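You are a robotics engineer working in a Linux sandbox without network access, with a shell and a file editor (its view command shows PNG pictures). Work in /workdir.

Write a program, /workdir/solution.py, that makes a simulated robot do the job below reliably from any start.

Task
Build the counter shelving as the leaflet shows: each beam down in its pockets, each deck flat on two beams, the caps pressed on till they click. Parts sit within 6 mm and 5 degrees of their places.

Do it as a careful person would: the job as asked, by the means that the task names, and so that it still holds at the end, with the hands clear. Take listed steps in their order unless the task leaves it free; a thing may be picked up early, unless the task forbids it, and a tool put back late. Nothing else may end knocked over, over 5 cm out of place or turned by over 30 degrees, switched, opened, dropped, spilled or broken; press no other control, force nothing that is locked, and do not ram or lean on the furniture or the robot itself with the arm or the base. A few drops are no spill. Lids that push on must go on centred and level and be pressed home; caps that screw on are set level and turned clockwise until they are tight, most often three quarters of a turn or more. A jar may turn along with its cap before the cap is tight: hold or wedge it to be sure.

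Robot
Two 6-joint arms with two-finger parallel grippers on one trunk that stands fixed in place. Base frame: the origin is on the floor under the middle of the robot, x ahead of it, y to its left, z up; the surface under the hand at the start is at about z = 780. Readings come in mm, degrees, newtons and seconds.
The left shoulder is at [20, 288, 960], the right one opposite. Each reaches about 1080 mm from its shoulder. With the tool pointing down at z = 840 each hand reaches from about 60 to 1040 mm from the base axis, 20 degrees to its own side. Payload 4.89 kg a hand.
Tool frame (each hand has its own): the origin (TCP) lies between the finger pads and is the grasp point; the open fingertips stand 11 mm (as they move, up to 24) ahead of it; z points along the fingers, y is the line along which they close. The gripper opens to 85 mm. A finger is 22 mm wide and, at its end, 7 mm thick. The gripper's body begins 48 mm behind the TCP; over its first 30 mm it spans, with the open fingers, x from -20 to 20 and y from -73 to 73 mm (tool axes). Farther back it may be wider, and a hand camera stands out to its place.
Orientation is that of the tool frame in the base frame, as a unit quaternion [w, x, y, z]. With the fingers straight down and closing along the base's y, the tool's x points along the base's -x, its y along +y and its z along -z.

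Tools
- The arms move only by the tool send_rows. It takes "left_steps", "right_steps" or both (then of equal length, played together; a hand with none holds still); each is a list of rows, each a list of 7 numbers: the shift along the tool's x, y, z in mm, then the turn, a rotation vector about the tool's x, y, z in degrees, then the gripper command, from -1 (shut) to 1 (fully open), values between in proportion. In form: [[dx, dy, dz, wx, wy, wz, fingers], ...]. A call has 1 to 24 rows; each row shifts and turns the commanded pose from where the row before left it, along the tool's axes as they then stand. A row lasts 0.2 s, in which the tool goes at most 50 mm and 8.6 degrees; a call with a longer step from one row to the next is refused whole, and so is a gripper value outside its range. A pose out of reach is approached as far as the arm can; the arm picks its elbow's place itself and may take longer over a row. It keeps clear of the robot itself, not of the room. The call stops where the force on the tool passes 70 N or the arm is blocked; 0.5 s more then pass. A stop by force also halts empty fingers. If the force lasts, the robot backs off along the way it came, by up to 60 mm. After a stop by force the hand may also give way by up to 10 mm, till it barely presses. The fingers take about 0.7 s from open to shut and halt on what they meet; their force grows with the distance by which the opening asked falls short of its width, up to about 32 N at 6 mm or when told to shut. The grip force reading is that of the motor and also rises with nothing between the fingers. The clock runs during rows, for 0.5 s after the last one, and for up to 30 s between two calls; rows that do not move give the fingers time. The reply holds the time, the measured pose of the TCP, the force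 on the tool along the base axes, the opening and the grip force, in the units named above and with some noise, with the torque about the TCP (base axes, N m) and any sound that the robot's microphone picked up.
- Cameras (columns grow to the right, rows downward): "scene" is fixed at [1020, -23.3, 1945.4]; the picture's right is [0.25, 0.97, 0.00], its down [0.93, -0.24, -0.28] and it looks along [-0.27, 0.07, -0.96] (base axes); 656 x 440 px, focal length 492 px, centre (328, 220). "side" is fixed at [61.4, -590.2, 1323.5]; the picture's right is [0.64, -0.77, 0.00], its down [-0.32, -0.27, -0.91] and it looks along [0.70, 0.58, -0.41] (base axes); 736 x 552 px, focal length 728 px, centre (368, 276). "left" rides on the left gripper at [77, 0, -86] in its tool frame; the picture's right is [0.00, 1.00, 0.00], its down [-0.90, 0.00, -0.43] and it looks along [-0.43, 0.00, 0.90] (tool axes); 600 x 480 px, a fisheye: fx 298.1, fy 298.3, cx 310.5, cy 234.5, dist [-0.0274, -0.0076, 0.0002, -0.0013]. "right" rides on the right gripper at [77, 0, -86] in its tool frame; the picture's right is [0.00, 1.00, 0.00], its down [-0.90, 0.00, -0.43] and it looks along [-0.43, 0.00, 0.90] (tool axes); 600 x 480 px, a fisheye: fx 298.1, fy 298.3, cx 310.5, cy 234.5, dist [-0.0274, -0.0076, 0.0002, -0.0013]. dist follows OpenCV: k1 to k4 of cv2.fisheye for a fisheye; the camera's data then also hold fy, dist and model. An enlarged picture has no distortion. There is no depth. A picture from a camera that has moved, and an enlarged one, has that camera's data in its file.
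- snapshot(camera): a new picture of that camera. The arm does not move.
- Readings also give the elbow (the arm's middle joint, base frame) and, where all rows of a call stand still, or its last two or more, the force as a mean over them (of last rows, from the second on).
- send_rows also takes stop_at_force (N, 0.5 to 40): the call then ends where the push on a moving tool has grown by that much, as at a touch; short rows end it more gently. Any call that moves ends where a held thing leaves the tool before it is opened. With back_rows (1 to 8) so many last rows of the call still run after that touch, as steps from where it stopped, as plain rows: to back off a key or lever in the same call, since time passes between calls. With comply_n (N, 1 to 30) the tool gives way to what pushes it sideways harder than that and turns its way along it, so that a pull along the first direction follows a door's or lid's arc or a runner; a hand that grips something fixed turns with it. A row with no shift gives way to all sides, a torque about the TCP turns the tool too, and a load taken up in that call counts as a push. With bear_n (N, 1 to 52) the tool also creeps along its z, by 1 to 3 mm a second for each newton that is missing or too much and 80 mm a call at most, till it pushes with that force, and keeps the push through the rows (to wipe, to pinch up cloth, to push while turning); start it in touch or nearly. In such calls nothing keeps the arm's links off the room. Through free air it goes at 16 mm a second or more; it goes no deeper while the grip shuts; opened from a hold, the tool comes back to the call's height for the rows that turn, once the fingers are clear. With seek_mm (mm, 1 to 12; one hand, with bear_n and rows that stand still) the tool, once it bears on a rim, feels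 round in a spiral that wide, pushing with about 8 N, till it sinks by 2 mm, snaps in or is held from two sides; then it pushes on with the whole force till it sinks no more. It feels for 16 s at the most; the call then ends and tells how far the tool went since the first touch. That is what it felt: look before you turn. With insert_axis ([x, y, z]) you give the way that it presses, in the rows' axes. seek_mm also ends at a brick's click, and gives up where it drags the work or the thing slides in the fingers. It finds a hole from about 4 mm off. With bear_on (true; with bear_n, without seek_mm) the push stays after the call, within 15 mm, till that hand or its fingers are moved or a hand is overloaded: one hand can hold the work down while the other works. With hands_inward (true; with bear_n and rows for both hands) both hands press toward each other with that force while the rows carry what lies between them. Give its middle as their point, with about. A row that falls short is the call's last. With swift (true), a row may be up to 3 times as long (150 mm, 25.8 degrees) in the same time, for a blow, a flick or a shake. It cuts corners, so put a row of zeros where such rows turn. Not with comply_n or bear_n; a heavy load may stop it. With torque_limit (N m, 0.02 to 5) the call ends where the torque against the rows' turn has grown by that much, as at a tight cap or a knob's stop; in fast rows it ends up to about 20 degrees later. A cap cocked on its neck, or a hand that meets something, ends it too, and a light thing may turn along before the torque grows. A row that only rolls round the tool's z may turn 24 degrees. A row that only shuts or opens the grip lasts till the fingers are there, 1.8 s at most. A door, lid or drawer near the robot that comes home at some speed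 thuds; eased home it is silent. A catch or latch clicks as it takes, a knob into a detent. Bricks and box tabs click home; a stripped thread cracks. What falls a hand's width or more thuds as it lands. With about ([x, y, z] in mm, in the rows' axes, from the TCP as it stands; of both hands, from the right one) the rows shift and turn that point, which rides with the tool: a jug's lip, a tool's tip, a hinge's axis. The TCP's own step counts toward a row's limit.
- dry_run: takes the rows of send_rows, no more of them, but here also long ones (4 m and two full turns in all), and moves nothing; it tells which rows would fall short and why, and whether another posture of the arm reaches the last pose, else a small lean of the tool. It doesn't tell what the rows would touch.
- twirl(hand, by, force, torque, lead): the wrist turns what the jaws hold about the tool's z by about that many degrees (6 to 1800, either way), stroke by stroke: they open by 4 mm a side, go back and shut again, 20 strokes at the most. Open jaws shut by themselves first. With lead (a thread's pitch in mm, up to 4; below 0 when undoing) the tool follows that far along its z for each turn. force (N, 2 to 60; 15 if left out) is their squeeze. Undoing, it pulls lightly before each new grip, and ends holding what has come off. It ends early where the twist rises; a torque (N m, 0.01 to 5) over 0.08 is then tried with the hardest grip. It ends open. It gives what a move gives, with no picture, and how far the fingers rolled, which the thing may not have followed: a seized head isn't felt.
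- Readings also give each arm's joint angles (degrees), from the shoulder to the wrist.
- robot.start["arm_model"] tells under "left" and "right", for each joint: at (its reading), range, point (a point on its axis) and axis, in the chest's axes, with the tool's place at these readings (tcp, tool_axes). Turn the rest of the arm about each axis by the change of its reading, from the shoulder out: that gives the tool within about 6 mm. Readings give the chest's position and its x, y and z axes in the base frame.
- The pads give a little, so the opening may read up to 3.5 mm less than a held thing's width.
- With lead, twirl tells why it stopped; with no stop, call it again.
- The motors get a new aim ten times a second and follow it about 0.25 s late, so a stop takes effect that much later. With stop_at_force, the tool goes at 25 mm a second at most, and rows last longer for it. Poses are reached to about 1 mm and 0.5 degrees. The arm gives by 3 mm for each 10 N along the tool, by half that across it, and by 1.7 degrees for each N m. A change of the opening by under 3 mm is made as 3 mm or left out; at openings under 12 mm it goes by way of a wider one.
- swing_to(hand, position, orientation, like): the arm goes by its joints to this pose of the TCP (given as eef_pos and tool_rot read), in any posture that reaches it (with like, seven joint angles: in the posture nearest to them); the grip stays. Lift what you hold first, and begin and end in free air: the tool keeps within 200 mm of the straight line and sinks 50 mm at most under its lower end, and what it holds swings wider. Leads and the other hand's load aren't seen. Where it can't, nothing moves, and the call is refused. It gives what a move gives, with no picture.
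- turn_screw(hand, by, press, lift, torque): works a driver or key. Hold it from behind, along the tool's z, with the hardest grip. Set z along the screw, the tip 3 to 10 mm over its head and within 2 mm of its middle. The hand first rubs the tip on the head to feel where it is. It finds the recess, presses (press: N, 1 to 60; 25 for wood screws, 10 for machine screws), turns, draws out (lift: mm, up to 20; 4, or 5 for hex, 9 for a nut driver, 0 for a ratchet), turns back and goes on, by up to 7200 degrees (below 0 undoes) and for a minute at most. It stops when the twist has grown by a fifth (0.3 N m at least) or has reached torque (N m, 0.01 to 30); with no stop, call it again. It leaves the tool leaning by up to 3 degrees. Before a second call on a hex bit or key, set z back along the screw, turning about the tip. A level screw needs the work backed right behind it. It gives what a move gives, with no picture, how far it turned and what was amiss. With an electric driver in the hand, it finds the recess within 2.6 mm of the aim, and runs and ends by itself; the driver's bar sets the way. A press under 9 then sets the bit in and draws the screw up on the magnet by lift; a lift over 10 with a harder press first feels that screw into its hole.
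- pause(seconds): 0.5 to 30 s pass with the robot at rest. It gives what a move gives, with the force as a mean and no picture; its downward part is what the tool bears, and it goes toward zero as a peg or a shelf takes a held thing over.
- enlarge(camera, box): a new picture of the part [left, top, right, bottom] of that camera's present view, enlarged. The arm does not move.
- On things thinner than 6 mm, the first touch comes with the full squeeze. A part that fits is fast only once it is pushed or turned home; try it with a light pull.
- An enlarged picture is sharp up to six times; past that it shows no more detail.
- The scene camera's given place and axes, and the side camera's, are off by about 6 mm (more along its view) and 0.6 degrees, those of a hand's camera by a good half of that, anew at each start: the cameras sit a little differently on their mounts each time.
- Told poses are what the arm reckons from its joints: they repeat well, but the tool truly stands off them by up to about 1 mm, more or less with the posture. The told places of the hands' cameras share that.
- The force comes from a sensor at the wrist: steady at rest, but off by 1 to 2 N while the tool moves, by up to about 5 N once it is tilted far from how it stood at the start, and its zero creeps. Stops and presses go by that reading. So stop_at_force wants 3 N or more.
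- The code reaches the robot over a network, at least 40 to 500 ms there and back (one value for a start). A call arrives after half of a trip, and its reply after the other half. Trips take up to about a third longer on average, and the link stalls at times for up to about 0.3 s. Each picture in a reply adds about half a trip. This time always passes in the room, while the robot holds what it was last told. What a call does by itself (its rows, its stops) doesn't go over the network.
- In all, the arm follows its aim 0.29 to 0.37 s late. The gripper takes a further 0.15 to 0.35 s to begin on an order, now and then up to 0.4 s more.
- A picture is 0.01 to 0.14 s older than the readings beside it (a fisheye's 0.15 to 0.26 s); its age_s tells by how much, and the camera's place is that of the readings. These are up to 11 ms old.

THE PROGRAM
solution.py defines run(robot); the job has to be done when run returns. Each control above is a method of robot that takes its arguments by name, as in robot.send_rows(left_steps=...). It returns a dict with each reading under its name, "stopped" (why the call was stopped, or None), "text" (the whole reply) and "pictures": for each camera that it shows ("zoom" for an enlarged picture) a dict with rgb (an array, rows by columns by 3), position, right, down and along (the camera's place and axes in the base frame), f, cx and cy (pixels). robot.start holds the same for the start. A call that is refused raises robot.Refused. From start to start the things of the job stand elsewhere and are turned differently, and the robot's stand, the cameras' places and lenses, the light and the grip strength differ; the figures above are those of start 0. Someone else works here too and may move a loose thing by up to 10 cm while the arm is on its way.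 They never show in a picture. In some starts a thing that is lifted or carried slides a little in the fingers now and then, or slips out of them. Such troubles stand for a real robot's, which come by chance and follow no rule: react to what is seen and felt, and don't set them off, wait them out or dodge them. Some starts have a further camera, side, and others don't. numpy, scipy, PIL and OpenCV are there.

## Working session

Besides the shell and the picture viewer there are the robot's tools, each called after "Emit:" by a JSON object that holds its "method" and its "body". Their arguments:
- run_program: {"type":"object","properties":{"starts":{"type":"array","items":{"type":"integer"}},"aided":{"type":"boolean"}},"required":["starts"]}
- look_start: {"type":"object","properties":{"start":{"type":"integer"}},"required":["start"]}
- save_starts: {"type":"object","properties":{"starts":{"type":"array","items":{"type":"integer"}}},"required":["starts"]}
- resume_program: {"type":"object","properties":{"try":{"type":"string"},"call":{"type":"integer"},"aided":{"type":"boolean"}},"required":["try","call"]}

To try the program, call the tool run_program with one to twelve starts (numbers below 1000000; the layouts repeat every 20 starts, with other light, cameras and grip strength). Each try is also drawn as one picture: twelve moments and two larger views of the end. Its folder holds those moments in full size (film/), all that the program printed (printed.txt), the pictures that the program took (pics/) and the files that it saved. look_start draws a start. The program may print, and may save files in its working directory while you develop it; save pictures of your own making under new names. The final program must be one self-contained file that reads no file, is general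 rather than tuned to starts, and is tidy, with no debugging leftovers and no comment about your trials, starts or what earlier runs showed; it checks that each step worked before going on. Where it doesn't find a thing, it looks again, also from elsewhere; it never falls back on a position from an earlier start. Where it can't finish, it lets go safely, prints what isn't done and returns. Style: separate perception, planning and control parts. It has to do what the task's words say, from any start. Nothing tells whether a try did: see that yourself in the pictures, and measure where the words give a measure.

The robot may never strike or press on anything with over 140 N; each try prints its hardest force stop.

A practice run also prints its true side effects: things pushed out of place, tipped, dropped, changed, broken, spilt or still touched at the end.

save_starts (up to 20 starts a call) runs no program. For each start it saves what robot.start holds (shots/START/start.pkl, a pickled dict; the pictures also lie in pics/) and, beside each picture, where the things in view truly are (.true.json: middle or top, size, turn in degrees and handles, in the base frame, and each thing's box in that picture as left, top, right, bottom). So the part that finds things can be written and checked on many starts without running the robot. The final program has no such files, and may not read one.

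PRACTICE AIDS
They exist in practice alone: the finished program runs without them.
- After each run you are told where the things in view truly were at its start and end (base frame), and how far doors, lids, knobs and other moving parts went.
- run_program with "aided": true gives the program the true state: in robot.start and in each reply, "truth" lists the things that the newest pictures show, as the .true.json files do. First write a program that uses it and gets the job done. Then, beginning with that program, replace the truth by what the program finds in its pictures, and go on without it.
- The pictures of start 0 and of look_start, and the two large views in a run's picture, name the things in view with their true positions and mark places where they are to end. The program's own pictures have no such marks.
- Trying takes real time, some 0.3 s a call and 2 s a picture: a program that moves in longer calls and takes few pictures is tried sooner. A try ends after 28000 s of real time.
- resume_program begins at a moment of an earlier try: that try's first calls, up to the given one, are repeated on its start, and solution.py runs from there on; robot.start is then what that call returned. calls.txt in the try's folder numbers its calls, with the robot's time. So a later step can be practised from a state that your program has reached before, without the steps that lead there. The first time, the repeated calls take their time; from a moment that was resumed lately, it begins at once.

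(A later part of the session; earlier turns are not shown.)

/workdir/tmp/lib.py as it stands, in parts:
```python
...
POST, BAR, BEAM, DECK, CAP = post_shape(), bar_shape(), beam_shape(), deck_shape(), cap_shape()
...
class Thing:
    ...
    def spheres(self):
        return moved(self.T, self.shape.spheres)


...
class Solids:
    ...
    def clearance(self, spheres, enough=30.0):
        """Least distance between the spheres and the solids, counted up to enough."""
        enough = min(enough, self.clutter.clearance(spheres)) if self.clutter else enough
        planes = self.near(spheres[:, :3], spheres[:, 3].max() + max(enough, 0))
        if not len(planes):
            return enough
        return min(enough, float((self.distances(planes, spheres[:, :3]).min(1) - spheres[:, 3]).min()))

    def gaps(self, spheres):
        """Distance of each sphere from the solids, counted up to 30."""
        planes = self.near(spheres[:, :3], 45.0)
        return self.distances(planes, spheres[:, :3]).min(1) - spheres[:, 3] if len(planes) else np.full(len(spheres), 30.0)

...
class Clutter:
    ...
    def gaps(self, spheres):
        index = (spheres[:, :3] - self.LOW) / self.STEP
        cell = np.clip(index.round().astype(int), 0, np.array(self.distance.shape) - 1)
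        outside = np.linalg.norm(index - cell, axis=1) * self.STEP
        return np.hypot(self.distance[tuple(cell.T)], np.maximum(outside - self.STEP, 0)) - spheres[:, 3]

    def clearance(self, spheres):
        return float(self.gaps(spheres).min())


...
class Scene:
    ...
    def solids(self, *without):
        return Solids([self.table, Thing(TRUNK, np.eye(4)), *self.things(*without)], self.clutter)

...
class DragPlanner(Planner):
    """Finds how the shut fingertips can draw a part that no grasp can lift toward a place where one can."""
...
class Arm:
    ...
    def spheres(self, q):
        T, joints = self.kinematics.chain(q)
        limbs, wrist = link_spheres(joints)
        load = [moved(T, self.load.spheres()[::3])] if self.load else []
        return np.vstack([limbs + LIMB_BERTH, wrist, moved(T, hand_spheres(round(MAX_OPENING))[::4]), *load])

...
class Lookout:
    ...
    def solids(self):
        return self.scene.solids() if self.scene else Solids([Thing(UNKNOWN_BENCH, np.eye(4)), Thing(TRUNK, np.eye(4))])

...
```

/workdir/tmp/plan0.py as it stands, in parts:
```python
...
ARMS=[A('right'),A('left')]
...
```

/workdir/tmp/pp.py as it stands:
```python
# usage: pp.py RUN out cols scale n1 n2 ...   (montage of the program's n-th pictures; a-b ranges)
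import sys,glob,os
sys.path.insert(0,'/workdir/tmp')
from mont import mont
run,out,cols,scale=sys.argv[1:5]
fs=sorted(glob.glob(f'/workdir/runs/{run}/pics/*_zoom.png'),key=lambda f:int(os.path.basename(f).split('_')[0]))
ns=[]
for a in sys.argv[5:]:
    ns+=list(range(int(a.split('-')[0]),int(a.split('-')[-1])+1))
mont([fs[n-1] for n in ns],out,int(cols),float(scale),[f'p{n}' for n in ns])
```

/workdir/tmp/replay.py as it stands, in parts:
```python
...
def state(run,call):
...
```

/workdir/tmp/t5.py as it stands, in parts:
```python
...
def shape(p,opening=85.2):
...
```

```bash
cd /workdir; cat src/m_watch.py
```

```text
# ---------------------------------------------------------------- control: keeping the scene up to date

SEAT_SLACK = {POST: np.array([2.0, 2.0, 8.0, 1.0, 1.0, 1.0]), BEAM: np.array([2.0, 2.0, 6.0, 0.3, 4.0, 1.0]),
              DECK: np.array([3.0, 3.0, 5.0, 3.0, 3.0, 2.0]), CAP: np.array([1.0, 1.0, 4.0, 1.0, 1.0, 1.0])}
UNKNOWN_BENCH = Shape("bench", [block((560, 1500), (-1200, 1200), (0, TABLE_Z + 265))])


def box_round(place, reach, height):
    """Two corners of the space over the bench round a place."""
    return np.r_[np.maximum(place - reach, BENCH[0])[:2], TABLE_Z], np.r_[np.minimum(place + reach, BENCH[1])[:2], TABLE_Z + height]


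class Lookout:
    """Moves the hands' cameras about and keeps the scene true to what they show."""

    def __init__(self, rig):
        self.rig, self.scene = rig, None
        self.unseen, self.refuted = dict(COUNTS), {shape: [] for shape in COUNTS}

    @property
    def free_arms(self):
        return [arm for arm in self.rig.arms.values() if not arm.load]

    def solids(self):
        return self.scene.solids() if self.scene else Solids([Thing(UNKNOWN_BENCH, np.eye(4)), Thing(TRUNK, np.eye(4))])

    def missing(self, shape, least_merit=0.0):
        """How many parts of a shape aren't known, or not that well."""
        known = [part for part in self.scene.loose if part.merit >= least_merit] + self.scene.shelving() + self.rig.loads()
        return max(COUNTS[shape] - sum(thing.shape is shape for thing in known), 0)

    def overview(self):
        views = []
        for arm in self.free_arms:
            arm.other.park(self.solids())
            for q in overview_postures(arm.space(self.solids()), arm.side):
                if arm.go(q, self.solids()):
                    views.append(self.rig.picture(arm.side, OVERVIEW_CROP))
        return views

    def survey(self):
        """Calibrates the cameras and finds everything on the bench."""
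        for arm in self.rig.arms.values():
            arm.straight(shifted(arm.aim, max(TABLE_Z + 370 - arm.aim[2, 3], 0) * Z), 40.0)
        views = self.overview()
        calibrate(views)
        learn_table_tone(views)
        stand = find_stand(views)
        known = [stand] if stand else []
        tray = find_tray(views, known)
        base = tray and find_base(views, known, Thing(BASE, shifted(tray.T, PLATE_THICKNESS * Z)))
        if not base:
            raise Trouble("the base plate wasn't found")
        self.scene = Scene(tray, stand, base)
        self.detect(views)
        self.scene.clutter = Clutter(views, self.scene.things(), tray)
        self.peek(views, POST)

    def detect(self, views, low=BENCH[0], high=BENCH[1] + 63 * Z):
        """Adds to the scene the missing parts that the views show between two corners."""
        for shape in (shape for shape in COUNTS if self.missing(shape, SURE_MERIT)):
            found = find_parts(shape, views, self.scene.things(), self.missing(shape, SURE_MERIT), low, high)
            log("found", shape.kind, [(part.at, part.merit) for part in found] if len(found) < 3 else len(found))
            for part in found:
                self.admit(part)
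            self.unseen[shape] = min(self.unseen[shape], self.missing(shape, SURE_MERIT))

    def admit(self, part):
        """Takes a newly found part into the scene. One that is seen well takes the place of one that isn't."""
        shape, sure = part.shape, part.merit > SURE_MERIT
        if sure and not self.missing(shape):
            self.scene.loose.remove(min((other for other in self.scene.loose if other.shape is shape), key=lambda other: other.merit))
        if self.missing(shape) and (sure or all(math.dist(part.at, place) > 120 for place in self.refuted[shape])):
            self.scene.loose.append(part)
            if self.scene.clutter:
                self.scene.clutter.leave_out([part])

    def peek(self, views, shape):
        """Looks into the places that the views leave hidden, while a part of this shape is missing."""
        views, done = list(views), np.zeros((1, 3))
        for _ in range(3):
            spots = hidden_places(self.scene, views)
            spots = spots[spatial.distance.cdist(spots, done).min(1) > 100]
            if len(spots) < 4 or not self.missing(shape, SURE_MERIT):
                return
            close = spatial.distance.cdist(spots, spots) < 130
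            spots = spots[close[close.sum(1).argmax()]]
            done = np.vstack([done, spots.mean(0)])
            log("peek", done[-1], len(spots))
            views += self.views(spots, 260.0, 3)
            self.detect(views, *box_round(done[-1], 280, 63))

    def look_over(self, *doubted):
        """Looks over the whole bench again, and gives up the parts of these shapes that were never seen well."""
        views = self.overview()
        if self.rig.shaken:
            self.find_fixtures(views)
        self.scene.loose = [part for part in self.scene.loose if part.shape not in doubted or part.merit > SURE_MERIT]
        self.refresh(views)
        self.detect(views)
        self.detect(views, *box_round(self.scene.base.at, 170, 290))
        return views

    def search(self, shape):
        """Looks everywhere for the parts of a shape."""
        self.peek(self.look_over(shape), shape)
        self.unseen[shape] = self.missing(shape, SURE_MERIT)

    def find_fixtures(self, views):
        """Finds the stand, the tray and the shelving anew."""
        scene, self.rig.shaken = self.scene, False
        scene.stand = find_stand(views) or scene.stand
        known = [scene.stand] if scene.stand else []
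        tray, shelving = find_tray(views, known), find_base(views, known, joined(scene.shelving()))
        log("fixtures", tray and inv(scene.tray.T) @ tray.T, shelving and inv(scene.base.T) @ shelving.T)
        if tray:
            scene.move_tray(tray.T)
        if shelving:
            scene.move_shelving(shelving.T)

    def catch_up(self, shape):
        """Looks again where things may have been moved unseen, and all over if a part of this shape has gone."""
        places = [place[:2] for place in self.rig.stirred]
        for k, place in enumerate(places):
            if all(math.dist(place, other) > 130 for other in places[:k]):
                log("stirred", place)
                self.search_near(np.r_[place, TABLE_Z])
        if self.missing(shape) > self.unseen[shape]:
            log("one has gone")
            self.search(shape)
        self.rig.stirred.clear()

    def view(self, points, distance, earlier, subject, favourite):
        """A picture of some points from the best new side that an arm can reach, or None."""
        hiders, options = Solids(self.scene.things(subject)), []
        for arm in dict.fromkeys(filter(None, [favourite, *self.free_arms])):
            toll = 0 if favourite in (None, arm) else 45
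            if not toll or not options or options[0][0] > toll:
                space = Space(arm.kinematics, self.solids(), arm.parked_other, arm.opening, arm.load)
                found = viewpoints(space, arm.q, points, hiders, distance, new_side([view.eye for view in earlier], subject))
                options += [(cost + toll, arm, q) for cost, q in itertools.islice(found, 3)]
        for _, arm, q in sorted(options, key=lambda option: option[0]):
            arm.other.park(self.solids())
            if arm.go(q, self.solids()):
                return self.rig.picture_of(arm, padded(points, 28))
        return None

    def views(self, points, distance, count, subject=None, favourite=None):
        views = []
        for _ in range(count):
            views += filter(None, [self.view(points, distance, views, subject, favourite)])
        return views

    def inspect(self, part, arm, *other_poses):
        """Looks closely at a loose part. Tells whether it lies about where it was thought to, or at one of the other poses."""
        shape, poses = part.shape, (part.T, *other_poses)
        points = np.vstack([apply(T, shape.spheres[::1 + len(poses) * len(shape.spheres) // 24, :3]) for T in poses])
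        views = self.views(points, VIEW_DISTANCE[shape.kind], 2, part, arm)
        others = self.scene.things(part)
        tries = [fit(part, views, others, (3, 1.5, 1), np.full(6, 2.0)), fit(part, views, others)]
        tries = [way_up(tried, views, others) for tried in tries]
        tries += [fit_part(shape, T, views, others) for T in poses]
        # A post's pockets repeat, so it also fits fairly well when taken to lie a level farther along.
        tries += [fit(Thing(POST, tries[1].T @ pose(shift * Z)), views, others) for shift in both(LEVEL_PITCH) if shape is POST]
        tolls = [0.0, 0.015, *[0.03] * len(poses), 0.12, 0.12]
        merits = [merit(tried, views, others) - 0.1 * self.scene.floats(tried, part) - toll for tried, toll in zip(tries, tolls)]
        log("inspect", shape.kind, part.at, merits, [gap(t.T, part.T) for t in tries])
        if max(merits) < SURE_MERIT:
            tries += find_parts(shape, views, others, 1, *box_round(points.mean(0), 200, 63))
            merits += [tried.merit - 0.1 for tried in tries[len(merits):]]
            log("  wider", merits[-1], tries[-1].at)
        if max(merits) > 0.42:
            part.T, part.merit = tries[int(np.argmax(merits))].T, max(merits)
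            self.refresh(views, part)
            return True
        self.scene.loose.remove(part)
        self.refuted[shape] += [part.at] * (part.merit < SURE_MERIT)
        self.search_near(part.at, views)
        return False

    def refresh(self, views, *without):
        """Fits the loose parts that these views show well, and forgets those that have gone."""
        for part in [part for part in self.scene.loose if not any(part is other for other in without)]:
            others = self.scene.things(part)
            shown = [len(s.edges) for s in sightings_of(part, views, others)]
            if sum(shown) > 0.3 * len(part.shape.edges):
                fitted = fit(part, views, others, slack=np.array([3.0, 3.0, 3.0, 4.0, 4.0, 4.0]))
                if fitted.score > 0.55 and len(shown) > 1:
                    part.T = fitted.T
                elif fitted.score < 0.35 and colour_share(part, views, others) < 0.4:
                    log("gone", part.shape.kind, part.at, fitted.score)
                    self.scene.loose.remove(part)
                    self.rig.stirred.append(part.at)

    def search_near(self, place, views=()):
        """Looks for missing parts within a good hand's length of a place."""
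        points = place * (1, 1, 0) + sheet((-150, 150), (-150, 150), 75) + (TABLE_Z + 30) * Z
        views = [*views, *self.views(points, 330.0, 3)]
        self.refresh(views)
        self.detect(views, *box_round(place, 260, 63))
        if np.linalg.norm((place - self.scene.base.at)[:2]) < 250:
            self.detect(views, *box_round(self.scene.base.at, 170, 290))

    def glance(self, part, arm):
        """A last look at a part from just before the touch, to see that it is still there."""
        views, others = self.pictures_of(arm, padded(part.spheres()[:, :3], 20)), self.scene.things(part)
        if shown_edges(part, views, others) < 25:
            return
        fitted = fit(part, views, others, (4, 2, 1), np.full(6, 1.5))
        log("glance", fitted.score, fitted.support, fitted.at - part.at, gap(fitted.T, part.T)[1])
        if fitted.score < 0.4:
            raise Trouble(f"a {part.shape.kind} has moved")
        part.T = fitted.T

    def watch(self, arm, tools, points):
        """Sets the other hand's camera beside the way that an arm is about to go. Tells whether it could."""
        helper, solids = arm.other, self.solids()
        postures = filter(lambda q: q is not None, (arm.space(solids).posture(T) for T in tools))
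        swept = np.vstack([arm.spheres(q) for q in (arm.q, *postures)]) + (0, 0, 0, 12)
        hiders = Solids([*self.scene.things(), arm.hand(tools[-1])])
        space = Space(helper.kinematics, solids, swept, helper.width)
        found = viewpoints(space, helper.q, points, hiders, 300.0, along_level(unit(tools[-1][:3, 1] * (1, 1, 0) - 0.01 * X)))
        return any(helper.go(q, solids) for _, q in itertools.islice(found, 3))

    def find_load(self, arm, views=None):
        """Fits the part in a hand to pictures. Tells whether they agree with where it is then taken to be."""
        held, others = arm.held(), self.scene.things()
        if views is None:
            views = self.pictures_of(arm, padded(held.spheres()[:, :3], 25))
        for view in views:
            view.blockers = [blocker for blocker in view.blockers if blocker.shape is not held.shape]
        closing = np.abs(arm.load.T[1, :3]) > 0.7
        loose, tight = np.r_[np.where(closing, 1.5, 8.0), np.where(closing, 10.0, 1.0)], np.r_[[1.0] * 3, np.where(closing, 0.05, 0.5)]
        side_on = shown_edges(held, [view for view in views if view.camera is not self.rig.cameras[arm.side]], others) > 20
        well_seen = side_on or held.shape in (POST, DECK)
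        sag = unit(arm.T[:3, 1] * arm.T[2, 1] - Z)
        sunk = [Thing(held.shape, shifted(held.T, depth * sag)) for depth in (0, 5, 10)[:3 if well_seen else 1]]
        best = best_fit(sunk, views, others, (4, 3, 1.5, 1), loose if well_seen else tight)
        if best.score < 0.7:
            slips = [arm.T @ pose((x, 0, z + 12), rot(Y, turn)) @ pose(-12 * Z) @ arm.load.T
                     for turn in both(0, 5, 11, 20, 30) for x, z in ((0, 0), (7, 0), (-7, 0), (0, 7))]
            other = best_fit([Thing(held.shape, T) for T in slips], views, others, (6, 4, 2, 1), loose)
            best = other if other.score > best.score + (0.03 if side_on else 0.25) else best
        log("load", len(views), side_on, best.score, best.support, inv(held.T) @ best.T)
        if best.score > 0.3:
            arm.load.T = inv(arm.T) @ best.T
        return best.score > 0.3 or shown_edges(held, views, others) < 25

    def find_shelving(self, views, side_views=(), hiders=()):
        """Fits the shelving to a hand's pictures, ties the other hand's to it, and finds the lean of each post."""
        scene = self.scene
        others = [*scene.things(*scene.shelving()), *hiders]
        scores = []
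        for group in (group for group in (views, side_views) if shown_edges(joined(scene.shelving()), group, others) >= 35):
            whole = fit(joined(scene.shelving()), group, others, (5, 3, 1.5, 1), np.array([3.0, 3.0, 1.5, 0.2, 0.2, 0.7]))
            log("shelving", whole.score, whole.support, inv(scene.base.T) @ whole.T)
            scores.append(whole.score)
            if whole.score < 0.35:
                continue
            if group is views:
                scene.move_shelving(whole.T)
            for view in group:
                view.registration = scene.base.T @ inv(whole.T) @ view.registration
        if scores and min(scores) < 0.35 and max(scores) < 0.5:
            self.rig.shaken = True
            raise Trouble("the shelving isn't where it was")
        for slot, post in scene.built.items():
            if slot.shape is POST:
                fitted = fit(post, [*views, *side_views], [*scene.things(post), *hiders], (3, 1.5, 1), np.array([0.7, 0.7, 0.3, 0.3, 0.3, 0.3]))
                if fitted.score > 0.5 and fitted.support > 25:
                    post.T = fitted.T
                log("  post", slot.i, slot.j, fitted.score, fitted.support, apply(inv(scene.base.T) @ post.T, 125 * Z) - apply(slot.local, 125 * Z))

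    def seated(self, slot, T, views):
        """Whether a part lies at its seat T, going by these views or, if they leave a doubt, by closer ones."""
        others = self.scene.things(self.scene.built.get(slot))
        for closer in (False, True):
            if closer:
                self.scene.built[slot] = Thing(slot.shape, T)
                views = self.views(apply(T, WATCHED[slot.shape]), 260.0, 3, self.scene.built[slot])
                del self.scene.built[slot]
                self.find_shelving(views, hiders=[Thing(slot.shape, T)])
            part = fit(Thing(slot.shape, T), views, others, (5, 3, 1.5, 1), SEAT_SLACK[slot.shape])
            distance, angle = gap(part.T, T)
            log("SEATED", slot, part.score, part.support, inv(T) @ part.T)
            if part.score > 0.45 and distance < 3.5 and angle < 3.5:
                return True
        self.detect(views, *box_round(self.scene.base.at, 170, 290))
        for part in self.scene.loose:
            if part.shape is slot.shape and any(np.all(np.less(gap(part.T @ S, T), (4, 5))) for S in part.shape.symmetries):
                self.scene.loose.remove(part)
                return True
        return False

    def pictures_of(self, arm, *groups):
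        """A picture from where the hand stands of each group of points that its camera can see."""
        pictures = (self.rig.picture_of(arm, points) for points in groups)
        return [picture for picture in pictures if picture]
```

```bash
cd /workdir/tmp; export OMP_NUM_THREADS=1; cat > u6.py <<'E'
from replay import *
sc,cams=state('051_start216',257)
posts=[p for p in sc.loose if p.shape is POST]
p=posts[0]; pl=DragPlanner(sc,p,ARMS)
c=sc.clutter
i0,i1=int((740-480)/8),int((1040-480)/8); j0,j1=int((-760+900)/8),int((-440+900)/8)
H=(c.taken[i0:i1,j0:j1]*(np.arange(c.taken.shape[2])+1)).max(2)
body=p.spheres()
for i in range(H.shape[0]):
    print(f'{480+8*(i+i0):5d}',''.join((f'{h:2d}' if h else (' o' if np.linalg.norm(body[:,:2]-(480+8*(i+i0),-900+8*(j+j0)),axis=1).min()<5 else ' .')) for j,h in enumerate(H[i])))
berth=np.minimum(c.gaps(body),12)-4
for z in (4,8,16,24,32,40,60,80): print(z,(c.gaps(body+(0,0,z,0))-berth).min(), c.gaps(body+(0,0,z,0)).min(), pl.solids.clearance(body+(0,0,z,0)))
E
python3 u6.py
```

```text
  736  . . . . . . . . . . . . . . . . . . . . . . . . . . . . . . . . . . . . . . . .
  744  . . . . . . . . . . . . . . . . . . . . . . . . . . . . . . . . . . . . . . . .
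  752  . . . . . . . . . . . . . . . . . . . . . . . . . . . . . . . . . . . . . . . .
  760  . . . . . . . . . . . . . . . . . . . . . . . . . . . . . . . . . . . . . . . .
  768  . . . . . . . . . . . . . . . . . . . . . . . . . . . . . . . . . . . . . . . .
  776  . . . . . . . . . . . . . . . . . . . . . . . . . . . . . . . . . . . . . . . .
  784  . . . . . . . . . . . . . . . . . . . . . . . . . . . . . . . o o o . . . . . .
  792  . . . . . . . . . . . . . . . . . . . . . . . . . . . . . . . o o . . . . . . .
  800  . . . . . . . . . . . . . . . . . . . . . . . . . . . . . . o o . . . . . . . .
  808  . . . . . . . . . . . . . . . . . . . . . . . . . . o . o o o . . . . . . . . .
  816  . . . . . . . . . . . . . . . . . . . . . . . . . o o . o o . . . . . . . . . .
  824  . . . . . . . . . . . . . . . . . . . . . . . . . o o o o . . . . . . . . . . .
  832  . . . . . . . . . . . . . . . . . . . . . . . . . o o o . o . . . . . . . . . .
  840  . . . . . . . . . . . . . . . . . . . . . . . . o o o . o . . . . . . . . . . .
  848  . . . . . . . . . . . . . . . . . . . . . . . o o o . . . . . . . . . . . . . .
  856  . . . . . . . . . . . . . . . . . . . . . . o o o . . . . . . . . . . . . . . .
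  864  . . . . . . . . . . 2 3 3 3 4 6 6 5 . o . o o o . . . . . . . . . . . . . . . .
  872  . . . . . . . . . 2 2 3 3 4 5 6 6 5 o . o o o . . . . . . . . . . . . . . . . .
  880  . . . . . . . . . 2 2 3 3 4 5 5 5 4 . o o o . . . . . . . . . . . . . . . . . .
  888  . . . . . . . . . 2 2 3 3 4 5 5 5 2 o o o o o . . . . . . . . . . . . . . . . .
  896  . . . . . . . . . 2 2 3 3 4 4 4 . o o o . o . . . . . . . . . . . . . . . . . .
  904  . . . . . . . . . . 2 3 3 2 2 . o o o . . 6 6 . . . . . . . . . . . . . . . . .
  912  . . . . . . . . . . 2 2 . . . o o o . 3 4 6 6 . . . . . . . . . . . . . . . . .
  920  . . . . . . . . . . 2 2 2 2 2 o o . . 3 4 5 5 . . . . . . . . . . . . . . . . .
  928  . . . . . . . . . . 2 2 2 2 2 . . . 2 3 3 3 3 . . . . . . . . . . . . . . . . .
  936  . . . . . . . . . . 2 2 2 2 2 o . . 2 2 2 2 2 . . . . . . . . . . . 3 4 8101010
  944  . . . . . . . . . . 2 2 2 2 2 o . . . . . . . . . . . . . . . . . . 3 8 9101010
  952  . . . . . . . . . . 2 2 2 2 2 . . . . . . . . . . . . . . . . . . 2 3 8 9 9 9 4
  960  . . . . . . . . . . 2 2 2 . . . . . . . . . . . . . . . . . . . . 2 2 2 8 8 8 2
  968 4545454545454545 . . . . . . . . . . . . . . . . . . . . . . . . . . . . 7 7 . .
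  976 4545454545454545 . . . . . . . . . . . . . . . . . . . . . . . . . . . . . . . .
  984 4545454545454545 . . . . . . . . . . . . . . . . . . . . . . . . . . . . . . . .
  992 4545454545454545 . . . . . . . . . . . . . . . . . . . . . . . . . . . . . . . .
 1000 45454545454545 . . . . . . . . . . . . . . . . . . . . . . . . . . . . . . . . .
 1008 4545454545454545 . . . . . . . . . . . . . . . . . . . . . . . . . . . . . . . .
 1016 4545454545454545 . . . . . . . . . . . . . . . . . . . . . . . . . . . . . . . .
 1024 4545454545454545 . . . . . . . . . . . . . . . . . . . . . . . . . . . . . . . .
 1032 4545454545454510 . . . . . . . . . . . . . . . . . . . . . . . . . . . . . . . .
4 4.0 -3.0 -3.0
8 4.0 -3.0 -3.0
16 -0.6862916946411133 -2.0 -2.0
24 -4.0 -2.0 -2.0
32 -4.0 -2.0 -2.0
40 -0.6862916946411133 1.3137083053588867 1.3137083053588867
60 10.844409942626953 15.298221588134766 15.298221588134766
80 31.777088165283203 24.777088165283203 24.777088165283203
```

```bash
cd /workdir; sed -n '/^class Solids/,/^def /p' src/c_shapes.py; grep -n "self.fixed\|\.fixed" src/*.py | cut -c1-170; grep -n "MOVE\|TROUBLE\|STAGE\|INSERT\|HOOK\|LOST\|inspect" runs/051_start211/log.txt | cut -c1-230 | sed -n '30,110p'
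```

```text
class Solids:
    """Things merged for distance and line-of-sight questions."""

    def __init__(self, things, clutter=None):
        self.clutter = clutter
        self.planes = np.concatenate([t.planes() for t in things]) if things else np.zeros((0, 6, 4))

    @staticmethod
    def distances(planes, points):
        d = (points @ planes[..., :3].reshape(-1, 3).T - planes[..., 3].ravel()).reshape(len(points), -1, 6)
        outside = np.maximum(d, 0)
        return np.sqrt(np.einsum("ijk,ijk->ij", outside, outside)) + np.minimum(d.max(2), 0)

    def near(self, points, reach):
        middle = (points.min(0) + points.max(0)) / 2
        reach += np.linalg.norm(points - middle, axis=1).max()
        return self.planes[self.distances(self.planes, middle[None])[0] < reach] if len(self.planes) else self.planes

    def clearance(self, spheres, enough=30.0):
        """Least distance between the spheres and the solids, counted up to enough."""
        enough = min(enough, self.clutter.clearance(spheres)) if self.clutter else enough
        planes = self.near(spheres[:, :3], spheres[:, 3].max() + max(enough, 0))
        if not len(planes):
            return enough
        return min(enough, float((self.distances(planes, spheres[:, :3]).min(1) - spheres[:, 3]).min()))

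    def gaps(self, spheres):
        """Distance of each sphere from the solids, counted up to 30."""
        planes = self.near(spheres[:, :3], 45.0)
        return self.distances(planes, spheres[:, :3]).min(1) - spheres[:, 3] if len(planes) else np.full(len(spheres), 30.0)

    def entry(self, eye, rays, skin=0.0):
        """At what multiple of each ray it first enters a solid that is shrunk by skin; infinite if never."""
        if not len(self.planes) or not len(rays):
            return np.full(len(rays), np.inf)
        normals = self.planes[..., :3].reshape(-1, 3)
        rate = rays @ normals.T
        rate[np.abs(rate) < 1e-9] = 1e-9
        t = (self.planes[..., 3].ravel() - skin - normals @ eye) / rate
        enter = np.where(rate < 0, t, 0).reshape(len(rays), -1, 6).max(2)
        leave = np.where(rate > 0, t, np.inf).reshape(len(rays), -1, 6).min(2)
        return np.where((enter > 0) & (enter < leave), enter, np.inf).min(1)

    def hide(self, eye, points):
        return self.entry(eye, points - eye, 0.4) < 1
src/h_plans.py:261:        self.solids, self.fixed = scene.solids(part), scene.solids(part, *scene.loose)
src/h_plans.py:312:                pick.lifts, pick.cost = self.way_out(pick, self.fixed), pick.cost + 40
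src/h_shifts.py:77:        part, blocked = settled(self.part), self.blocked(self.fixed)
src/h_shifts.py:89:            if self.fixed.clearance(Thing(part.shape, T).spheres() + (0, 0, 5, 0), 3) < 2:
src/h_shifts.py:152:        blocked, ploughing, start = self.blocked(self.fixed), self.ploughing(), self.remaining(self.part.T, goals)
289:c331 p125 t721 MOVE Pick beam [681.0 -279.9 799.4 -1.57 -1.55 90.2] right 13.0 [-5.10 0.00 25.3 179.0 0.00 18.8]
295:c340 p127 t742 INSERT rear beam of level 2 0.00
338:c374 p142 t795 inspect beam [711.5 -279.6 799.4] [0.71 0.80 0.78] [[1.99 1.27] [2.37 9.63] [2.34 9.40]]
339:c374 p142 t795 MOVE Pick beam [713.5 -280.8 798.6 -0.51 -1.19 90.2] right 16.3 [5.10 0.00 25.3 -0.00 -168.0 -0.00]
345:c383 p144 t815 INSERT front beam of level 2 0.00
388:c417 p159 t871 inspect deck [758.4 375.7 794.8] [0.80 0.79 0.77] [[0.86 0.66] [0.87 0.69] [0.88 0.69]]
389:c417 p159 t871 MOVE Pick deck [758.8 374.9 795.0 -0.26 -0.32 90.7] left 4.95 [0.00 0.00 32.5 127.3 127.3 0.00]
395:c425 p161 t888 INSERT deck of level 2 0.00
430:c450 p173 t950 inspect beam [767.1 -277.7 798.2] [0.54 0.52 0.58] [[5.68 5.37] [6.61 1.99] [1.49 28.1]]
431:c454 p175 t964 inspect beam [747.1 -278.9 798.9] [0.76 0.74 0.73] [[0.67 1.66] [0.67 1.68] [0.67 1.66]]
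433:c454 p175 t964 MOVE Pick beam [746.5 -278.9 799.4 -0.87 -0.93 90.1] right 24.3 [9.98 0.00 25.9 -0.00 -156.0 -0.00]
439:c462 p177 t980 INSERT rear beam of level 3 0.00
482:c496 p192 t1039 inspect beam [767.0 -276.8 797.4] [0.75 0.74 0.73] [[1.41 1.83] [1.38 1.82] [1.38 1.81]]
483:c496 p192 t1039 MOVE Drag beam [767.0 -277.8 798.4 -92.8 -93.4 49.7] right 90.2 [736.7 -438.3 798.4 -99.2 -84.0 44.6] True [762.5 -336.7 827.4]
489:c514 p195 t1079 inspect beam [761.5 -307.0 798.4] [0.18 0.52 0.70 0.70] [[1.88 2.46] [11.7 179.1] [29.8 2.10] [29.8 2.09]]
491:c514 p195 t1079 MOVE Drag beam [767.2 -277.8 797.8 -92.4 -92.6 50.8] right 90.2 [736.8 -438.2 797.8 -98.6 -83.2 45.6] True [769.7 -335.9 827.2]
497:c531 p198 t1113 inspect beam [761.7 -306.9 797.8] [0.24 0.47 0.70 0.70] [[7.65 5.43] [4.36 15.6] [28.3 5.69] [28.4 5.62]]
499:c531 p198 t1113 MOVE Drag beam [767.2 -279.1 797.1 -88.6 -88.8 54.2] right 90.2 [736.8 -439.6 797.1 -94.5 -79.8 48.7] True [757.6 -341.8 826.1]
505:c548 p201 t1155 inspect beam [761.6 -308.3 797.1] [0.27 0.56 0.69 0.69] [[8.86 2.58] [5.22 2.87] [29.5 2.37] [29.5 2.39]]
507:c548 p201 t1155 MOVE Drag beam [766.6 -279.2 796.6 -89.8 -89.8 53.6] right 90.2 [736.2 -439.7 796.6 -95.8 -80.6 48.2] True [762.9 -337.8 826.1]
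513:c565 p204 t1196 inspect beam [761.1 -308.4 796.6] [0.11 0.56 0.72 0.72] [[2.00 165.2] [5.66 3.42] [29.3 3.80] [29.3 3.80]]
515:c565 p204 t1196 MOVE Drag beam [766.6 -279.6 796.9 -87.5 -87.5 55.8] right 90.2 [736.2 -440.1 796.9 -93.3 -78.5 50.1] True [757.7 -341.6 826.3]
521:c582 p207 t1236 inspect beam [761.0 -308.8 796.9] [0.09 0.38 0.73 0.73] [[2.96 3.15] [11.3 13.5] [29.6 5.93] [29.6 5.93]]
523:c582 p207 t1236 MOVE Drag beam [767.2 -279.8 797.3 -91.4 -91.4 51.9] right 90.2 [736.8 -440.3 797.3 -97.5 -82.1 46.6] True [756.1 -354.4 826.7]
529:c600 p210 t1277 inspect beam [764.4 -294.4 797.3] [0.56 0.59 0.71 0.71] [[2.07 178.8] [5.24 1.24] [14.4 3.51] [14.4 3.56]]
531:c600 p210 t1277 MOVE Drag beam [766.8 -280.2 796.5 -93.7 -93.7 49.5] right 90.2 [736.3 -440.7 796.5 -100.0 -84.3 44.5] True [759.5 -359.8 826.1]
538:c617 p213 t1311 inspect beam [761.2 -309.4 796.5] [0.10 0.51 0.74 0.74] [[5.20 3.14] [7.08 4.67] [29.8 5.52] [29.8 5.49]]
540:c617 p213 t1311 HOOK PICK None
541:c617 p213 t1311 MOVE Drag beam [766.8 -280.1 797.2 -90.1 -90.2 53.1] right 90.2 [708.0 -427.2 797.2 -101.4 -71.8 42.3] True [755.4 -353.9 826.6]
548:c634 p216 t1351 inspect beam [756.1 -306.8 797.2] [0.06 0.04 0.31 0.76] [[2.95 3.36] [13.0 175.2] [26.6 50.4] [28.4 4.68]]
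550:c634 p216 t1351 MOVE Drag beam [766.9 -280.5 796.8 -92.2 -92.3 51.0] right 90.2 [708.0 -427.6 796.8 -103.8 -73.5 40.6] True [765.4 -362.5 826.2]
557:c651 p219 t1385 inspect beam [756.2 -307.3 796.8] [0.09 -0.01 0.09 0.77] [[2.32 3.10] [3.84 10.8] [24.7 142.8] [28.2 8.39]]
559:c651 p219 t1385 MOVE Drag beam [766.3 -281.0 796.9 -86.9 -87.0 55.8] right 90.2 [707.4 -428.0 796.9 -97.6 -69.2 44.3] True [758.4 -360.0 825.8]
566:c668 p222 t1425 inspect beam [755.6 -307.7 796.9] [0.07 -0.01 -0.03 0.70] [[1.64 3.42] [15.9 19.1] [22.9 66.7] [29.1 6.18]]
568:c668 p222 t1425 MOVE Drag beam [766.7 -280.8 796.4 -90.3 -90.6 52.4] right 90.2 [707.9 -427.9 796.4 -101.7 -72.2 41.7] True [771.4 -362.0 825.4]
575:c685 p225 t1467 inspect beam [756.0 -307.6 796.4] [0.07 -0.01 -0.03 0.38] [[1.20 4.74] [4.59 167.8] [28.0 80.2] [30.7 72.3]]
578:c685 p225 t1467 MOVE Pick beam [778.0 -283.1 800.2 -74.7 -63.7 62.5] right -8.43 [9.90 -24.2 0.00 24.2 -114.0 -114.0]
584:c694 p227 t1488 INSERT front beam of level 3 0.00
643:c736 p247 t1547 inspect deck [648.4 374.0 795.8] [0.77 0.76 0.74] [[0.93 0.74] [0.94 0.86] [0.94 0.87]]
644:c736 p247 t1547 MOVE Pick deck [648.7 374.6 795.1 -0.12 0.02 89.8] left 4.95 [0.00 0.00 32.5 127.3 127.3 0.00]
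650:c744 p249 t1564 INSERT deck of level 3 0.00
685:c768 p261 t1604 inspect cap [684.2 248.7 797.7] [0.77 0.73 0.71] [[0.96 2.04] [0.70 4.02] [0.70 4.03]]
686:c768 p261 t1604 MOVE Pick cap [684.6 248.4 796.9 0.33 0.94 14.9] left 2.85 [6.32 0.00 21.4 -0.00 -165.0 -0.00]
692:c777 p263 t1621 INSERT rear left cap 0.00
732:c806 p275 t1669 inspect cap [635.8 -132.4 796.4] [0.81 0.79 0.78] [[0.47 2.81] [0.47 2.84] [0.47 2.83]]
733:c806 p275 t1669 MOVE Pick cap [635.4 -132.5 796.3 0.05 -0.23 90.1] right 2.85 [-6.32 0.00 21.4 0.00 165.0 0.00]
739:c815 p277 t1689 INSERT rear right cap 0.00
795:c850 p293 t1739 inspect cap [695.9 -131.2 796.4] [0.76 0.66 0.75] [[1.09 3.60] [1.22 3.49] [0.65 4.30]]
796:c850 p293 t1739 MOVE Pick cap [695.9 -132.2 796.8 -3.18 -1.32 91.0] right 2.85 [-6.32 0.00 21.4 0.00 165.0 0.00]
802:c859 p295 t1759 INSERT front left cap 0.00
836:c886 p304 t1804 inspect cap [619.7 248.4 797.1] [0.73 0.71 0.70] [[0.74 2.85] [0.79 3.17] [0.61 3.25]]
837:c886 p304 t1804 MOVE Pick cap [619.7 248.6 797.8 0.22 0.66 92.9] left 11.7 [0.00 0.00 19.4 180.0 0.00 0.00]
843:c896 p306 t1828 INSERT front right cap 0.00
```

```bash
cd /workdir; export OMP_NUM_THREADS=1; sed -n '482,500p;566,586p' runs/051_start211/log.txt | cut -c1-200; python3 tmp/pp.py 051_start211 tmp/o.png 3 0.8 172 173 191 192 224 225; grep -n "beam" runs/051_start211/log.txt | head -8 | cut -c1-200; sed -n '/^TRAY\|^FITTINGS\|^MATS\|RAIL/p' src/c_shapes.py
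```

```text
c496 p192 t1039 inspect beam [767.0 -276.8 797.4] [0.75 0.74 0.73] [[1.41 1.83] [1.38 1.82] [1.38 1.81]]
c496 p192 t1039 MOVE Drag beam [767.0 -277.8 798.4 -92.8 -93.4 49.7] right 90.2 [736.7 -438.3 798.4 -99.2 -84.0 44.6] True [762.5 -336.7 827.4]
c504 p193 t1062 touch True [-0.03 -0.63 -2.28] [0.10 -0.50 0.30]
c505 p193 t1063   drag 0 [-0.13 -0.43 -2.68] [-2.90 -1.90 9.10]
c506 p193 t1065   drag 1 [-3.83 -14.8 -5.68] [-2.60 0.90 1.30]
c507 p193 t1067   drag 2 [-7.63 -29.1 -7.98] [-0.30 -0.40 -0.30]
c508 p193 t1069   drag 3 [-11.7 -43.7 -11.2] [0.40 -0.80 -0.10]
c514 p195 t1079 inspect beam [761.5 -307.0 798.4] [0.18 0.52 0.70 0.70] [[1.88 2.46] [11.7 179.1] [29.8 2.10] [29.8 2.09]]
c514 p195 t1079 CHECKPOINT built 11 real 1554 cpu 214 MB 652
c514 p195 t1079 MOVE Drag beam [767.2 -277.8 797.8 -92.4 -92.6 50.8] right 90.2 [736.8 -438.2 797.8 -98.6 -83.2 45.6] True [769.7 -335.9 827.2]
c521 p196 t1096 touch True [0.23 0.23 1.99] [-0.40 0.10 -0.70]
c522 p196 t1098   drag 0 [0.13 0.13 -0.51] [-0.30 -0.30 2.30]
c523 p196 t1100   drag 1 [-3.67 -14.7 -3.71] [0.40 0.30 0.60]
c524 p196 t1102   drag 2 [-7.77 -28.8 -6.11] [0.00 1.50 -0.10]
c525 p196 t1104   drag 3 [-11.9 -43.9 -9.71] [0.10 0.60 -0.80]
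c531 p198 t1113 inspect beam [761.7 -306.9 797.8] [0.24 0.47 0.70 0.70] [[7.65 5.43] [4.36 15.6] [28.3 5.69] [28.4 5.62]]
c531 p198 t1113 CHECKPOINT built 11 real 1607 cpu 221 MB 652
c531 p198 t1113 MOVE Drag beam [767.2 -279.1 797.1 -88.6 -88.8 54.2] right 90.2 [736.8 -439.6 797.1 -94.5 -79.8 48.7] True [757.6 -341.8 826.1]
c538 p199 t1139 touch True [-0.33 0.54 -1.10] [-0.10 -0.70 -0.10]
c668 p222 t1425 inspect beam [755.6 -307.7 796.9] [0.07 -0.01 -0.03 0.70] [[1.64 3.42] [15.9 19.1] [22.9 66.7] [29.1 6.18]]
c668 p222 t1425 CHECKPOINT built 11 real 2176 cpu 318 MB 652
c668 p222 t1425 MOVE Drag beam [766.7 -280.8 796.4 -90.3 -90.6 52.4] right 90.2 [707.9 -427.9 796.4 -101.7 -72.2 41.7] True [771.4 -362.0 825.4]
c672 p223 t1446 glance 0.57 47.5 [0.51 0.04 -0.28] 0.39
c675 p223 t1450 touch True [0.39 0.32 4.32] [1.30 -0.30 0.40]
c676 p223 t1452   drag 0 [1.19 -0.08 1.92] [2.40 -0.20 4.10]
c677 p223 t1454   drag 1 [-7.41 -13.1 -1.08] [0.00 0.40 0.70]
c678 p223 t1456   drag 2 [-14.9 -25.3 -3.08] [-0.40 0.50 -0.20]
c679 p223 t1458   drag 3 [-21.9 -38.6 -6.18] [-0.10 0.60 -0.30]
c685 p225 t1467 inspect beam [756.0 -307.6 796.4] [0.07 -0.01 -0.03 0.38] [[1.20 4.74] [4.59 167.8] [28.0 80.2] [30.7 72.3]]
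c685 p225 t1467   wider 0.56 [778.0 -283.1 800.2]
c685 p225 t1467 CHECKPOINT built 11 real 2249 cpu 332 MB 652
c685 p225 t1467 MOVE Pick beam [778.0 -283.1 800.2 -74.7 -63.7 62.5] right -8.43 [9.90 -24.2 0.00 24.2 -114.0 -114.0]
c689 p226 t1478 glance 0.62 55.5 [-0.84 -0.06 0.14] 0.36
c691 p226 t1482 approach None [0.09 -0.47 -0.08 0.19 0.10 0.14] [-0.60 -0.90 -0.20]
c692 p226 t1484 shut 22.0 22 [-0.20 -0.30 -0.70] 35.7
c693 p226 t1488 lifted 22.0 [-0.70 -1.60 -1.50]
c694 p227 t1488 load 1 False 0.65 31.3 [0.00 0.20 0.86 -0.01 0.12 -0.00]
c694 p227 t1488 INSERT front beam of level 3 0.00
c697 p227 t1502 watched True [-164.2 100.4 252.1]
c699 p229 t1502 shelving 0.68 330.0 [0.34 0.22 0.10 -0.02 -0.02 0.06]
2:c36 p16 t60 found beam 6
138:c204 p76 t474 inspect beam [570.4 -274.1 785.9] [0.86 0.84 0.83] [[0.96 0.47] [0.96 0.47] [0.96 0.47]]
139:c204 p76 t474 MOVE Pick beam [570.3 -273.9 786.8 -76.8 -87.2 68.9] left -3.21 [6.94 -19.1 0.00 -89.6 9.42 -9.42]
145:c213 p78 t502 INSERT rear beam of level 1 3.72
194:c246 p93 t550 SEATED rear beam of level 1 0.84 138.6 [-0.01 -0.45 -0.03 0.04 0.12 -0.07]
196:c253 p95 t572 inspect beam [647.3 -280.4 799.9] [0.70 0.70 0.68] [[1.11 1.64] [1.70 3.52] [1.70 3.52]]
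197:c253 p95 t572 MOVE Pick beam [647.4 -281.4 799.4 0.96 0.10 90.0] right 15.7 [6.90 0.00 25.3 179.0 0.00 18.8]
203:c261 p97 t588 INSERT front beam of level 1 1.42
MATS, FITTINGS = Shape("mats", TRAY.solids[:3]), Shape("fittings", TRAY.solids[3:])
```

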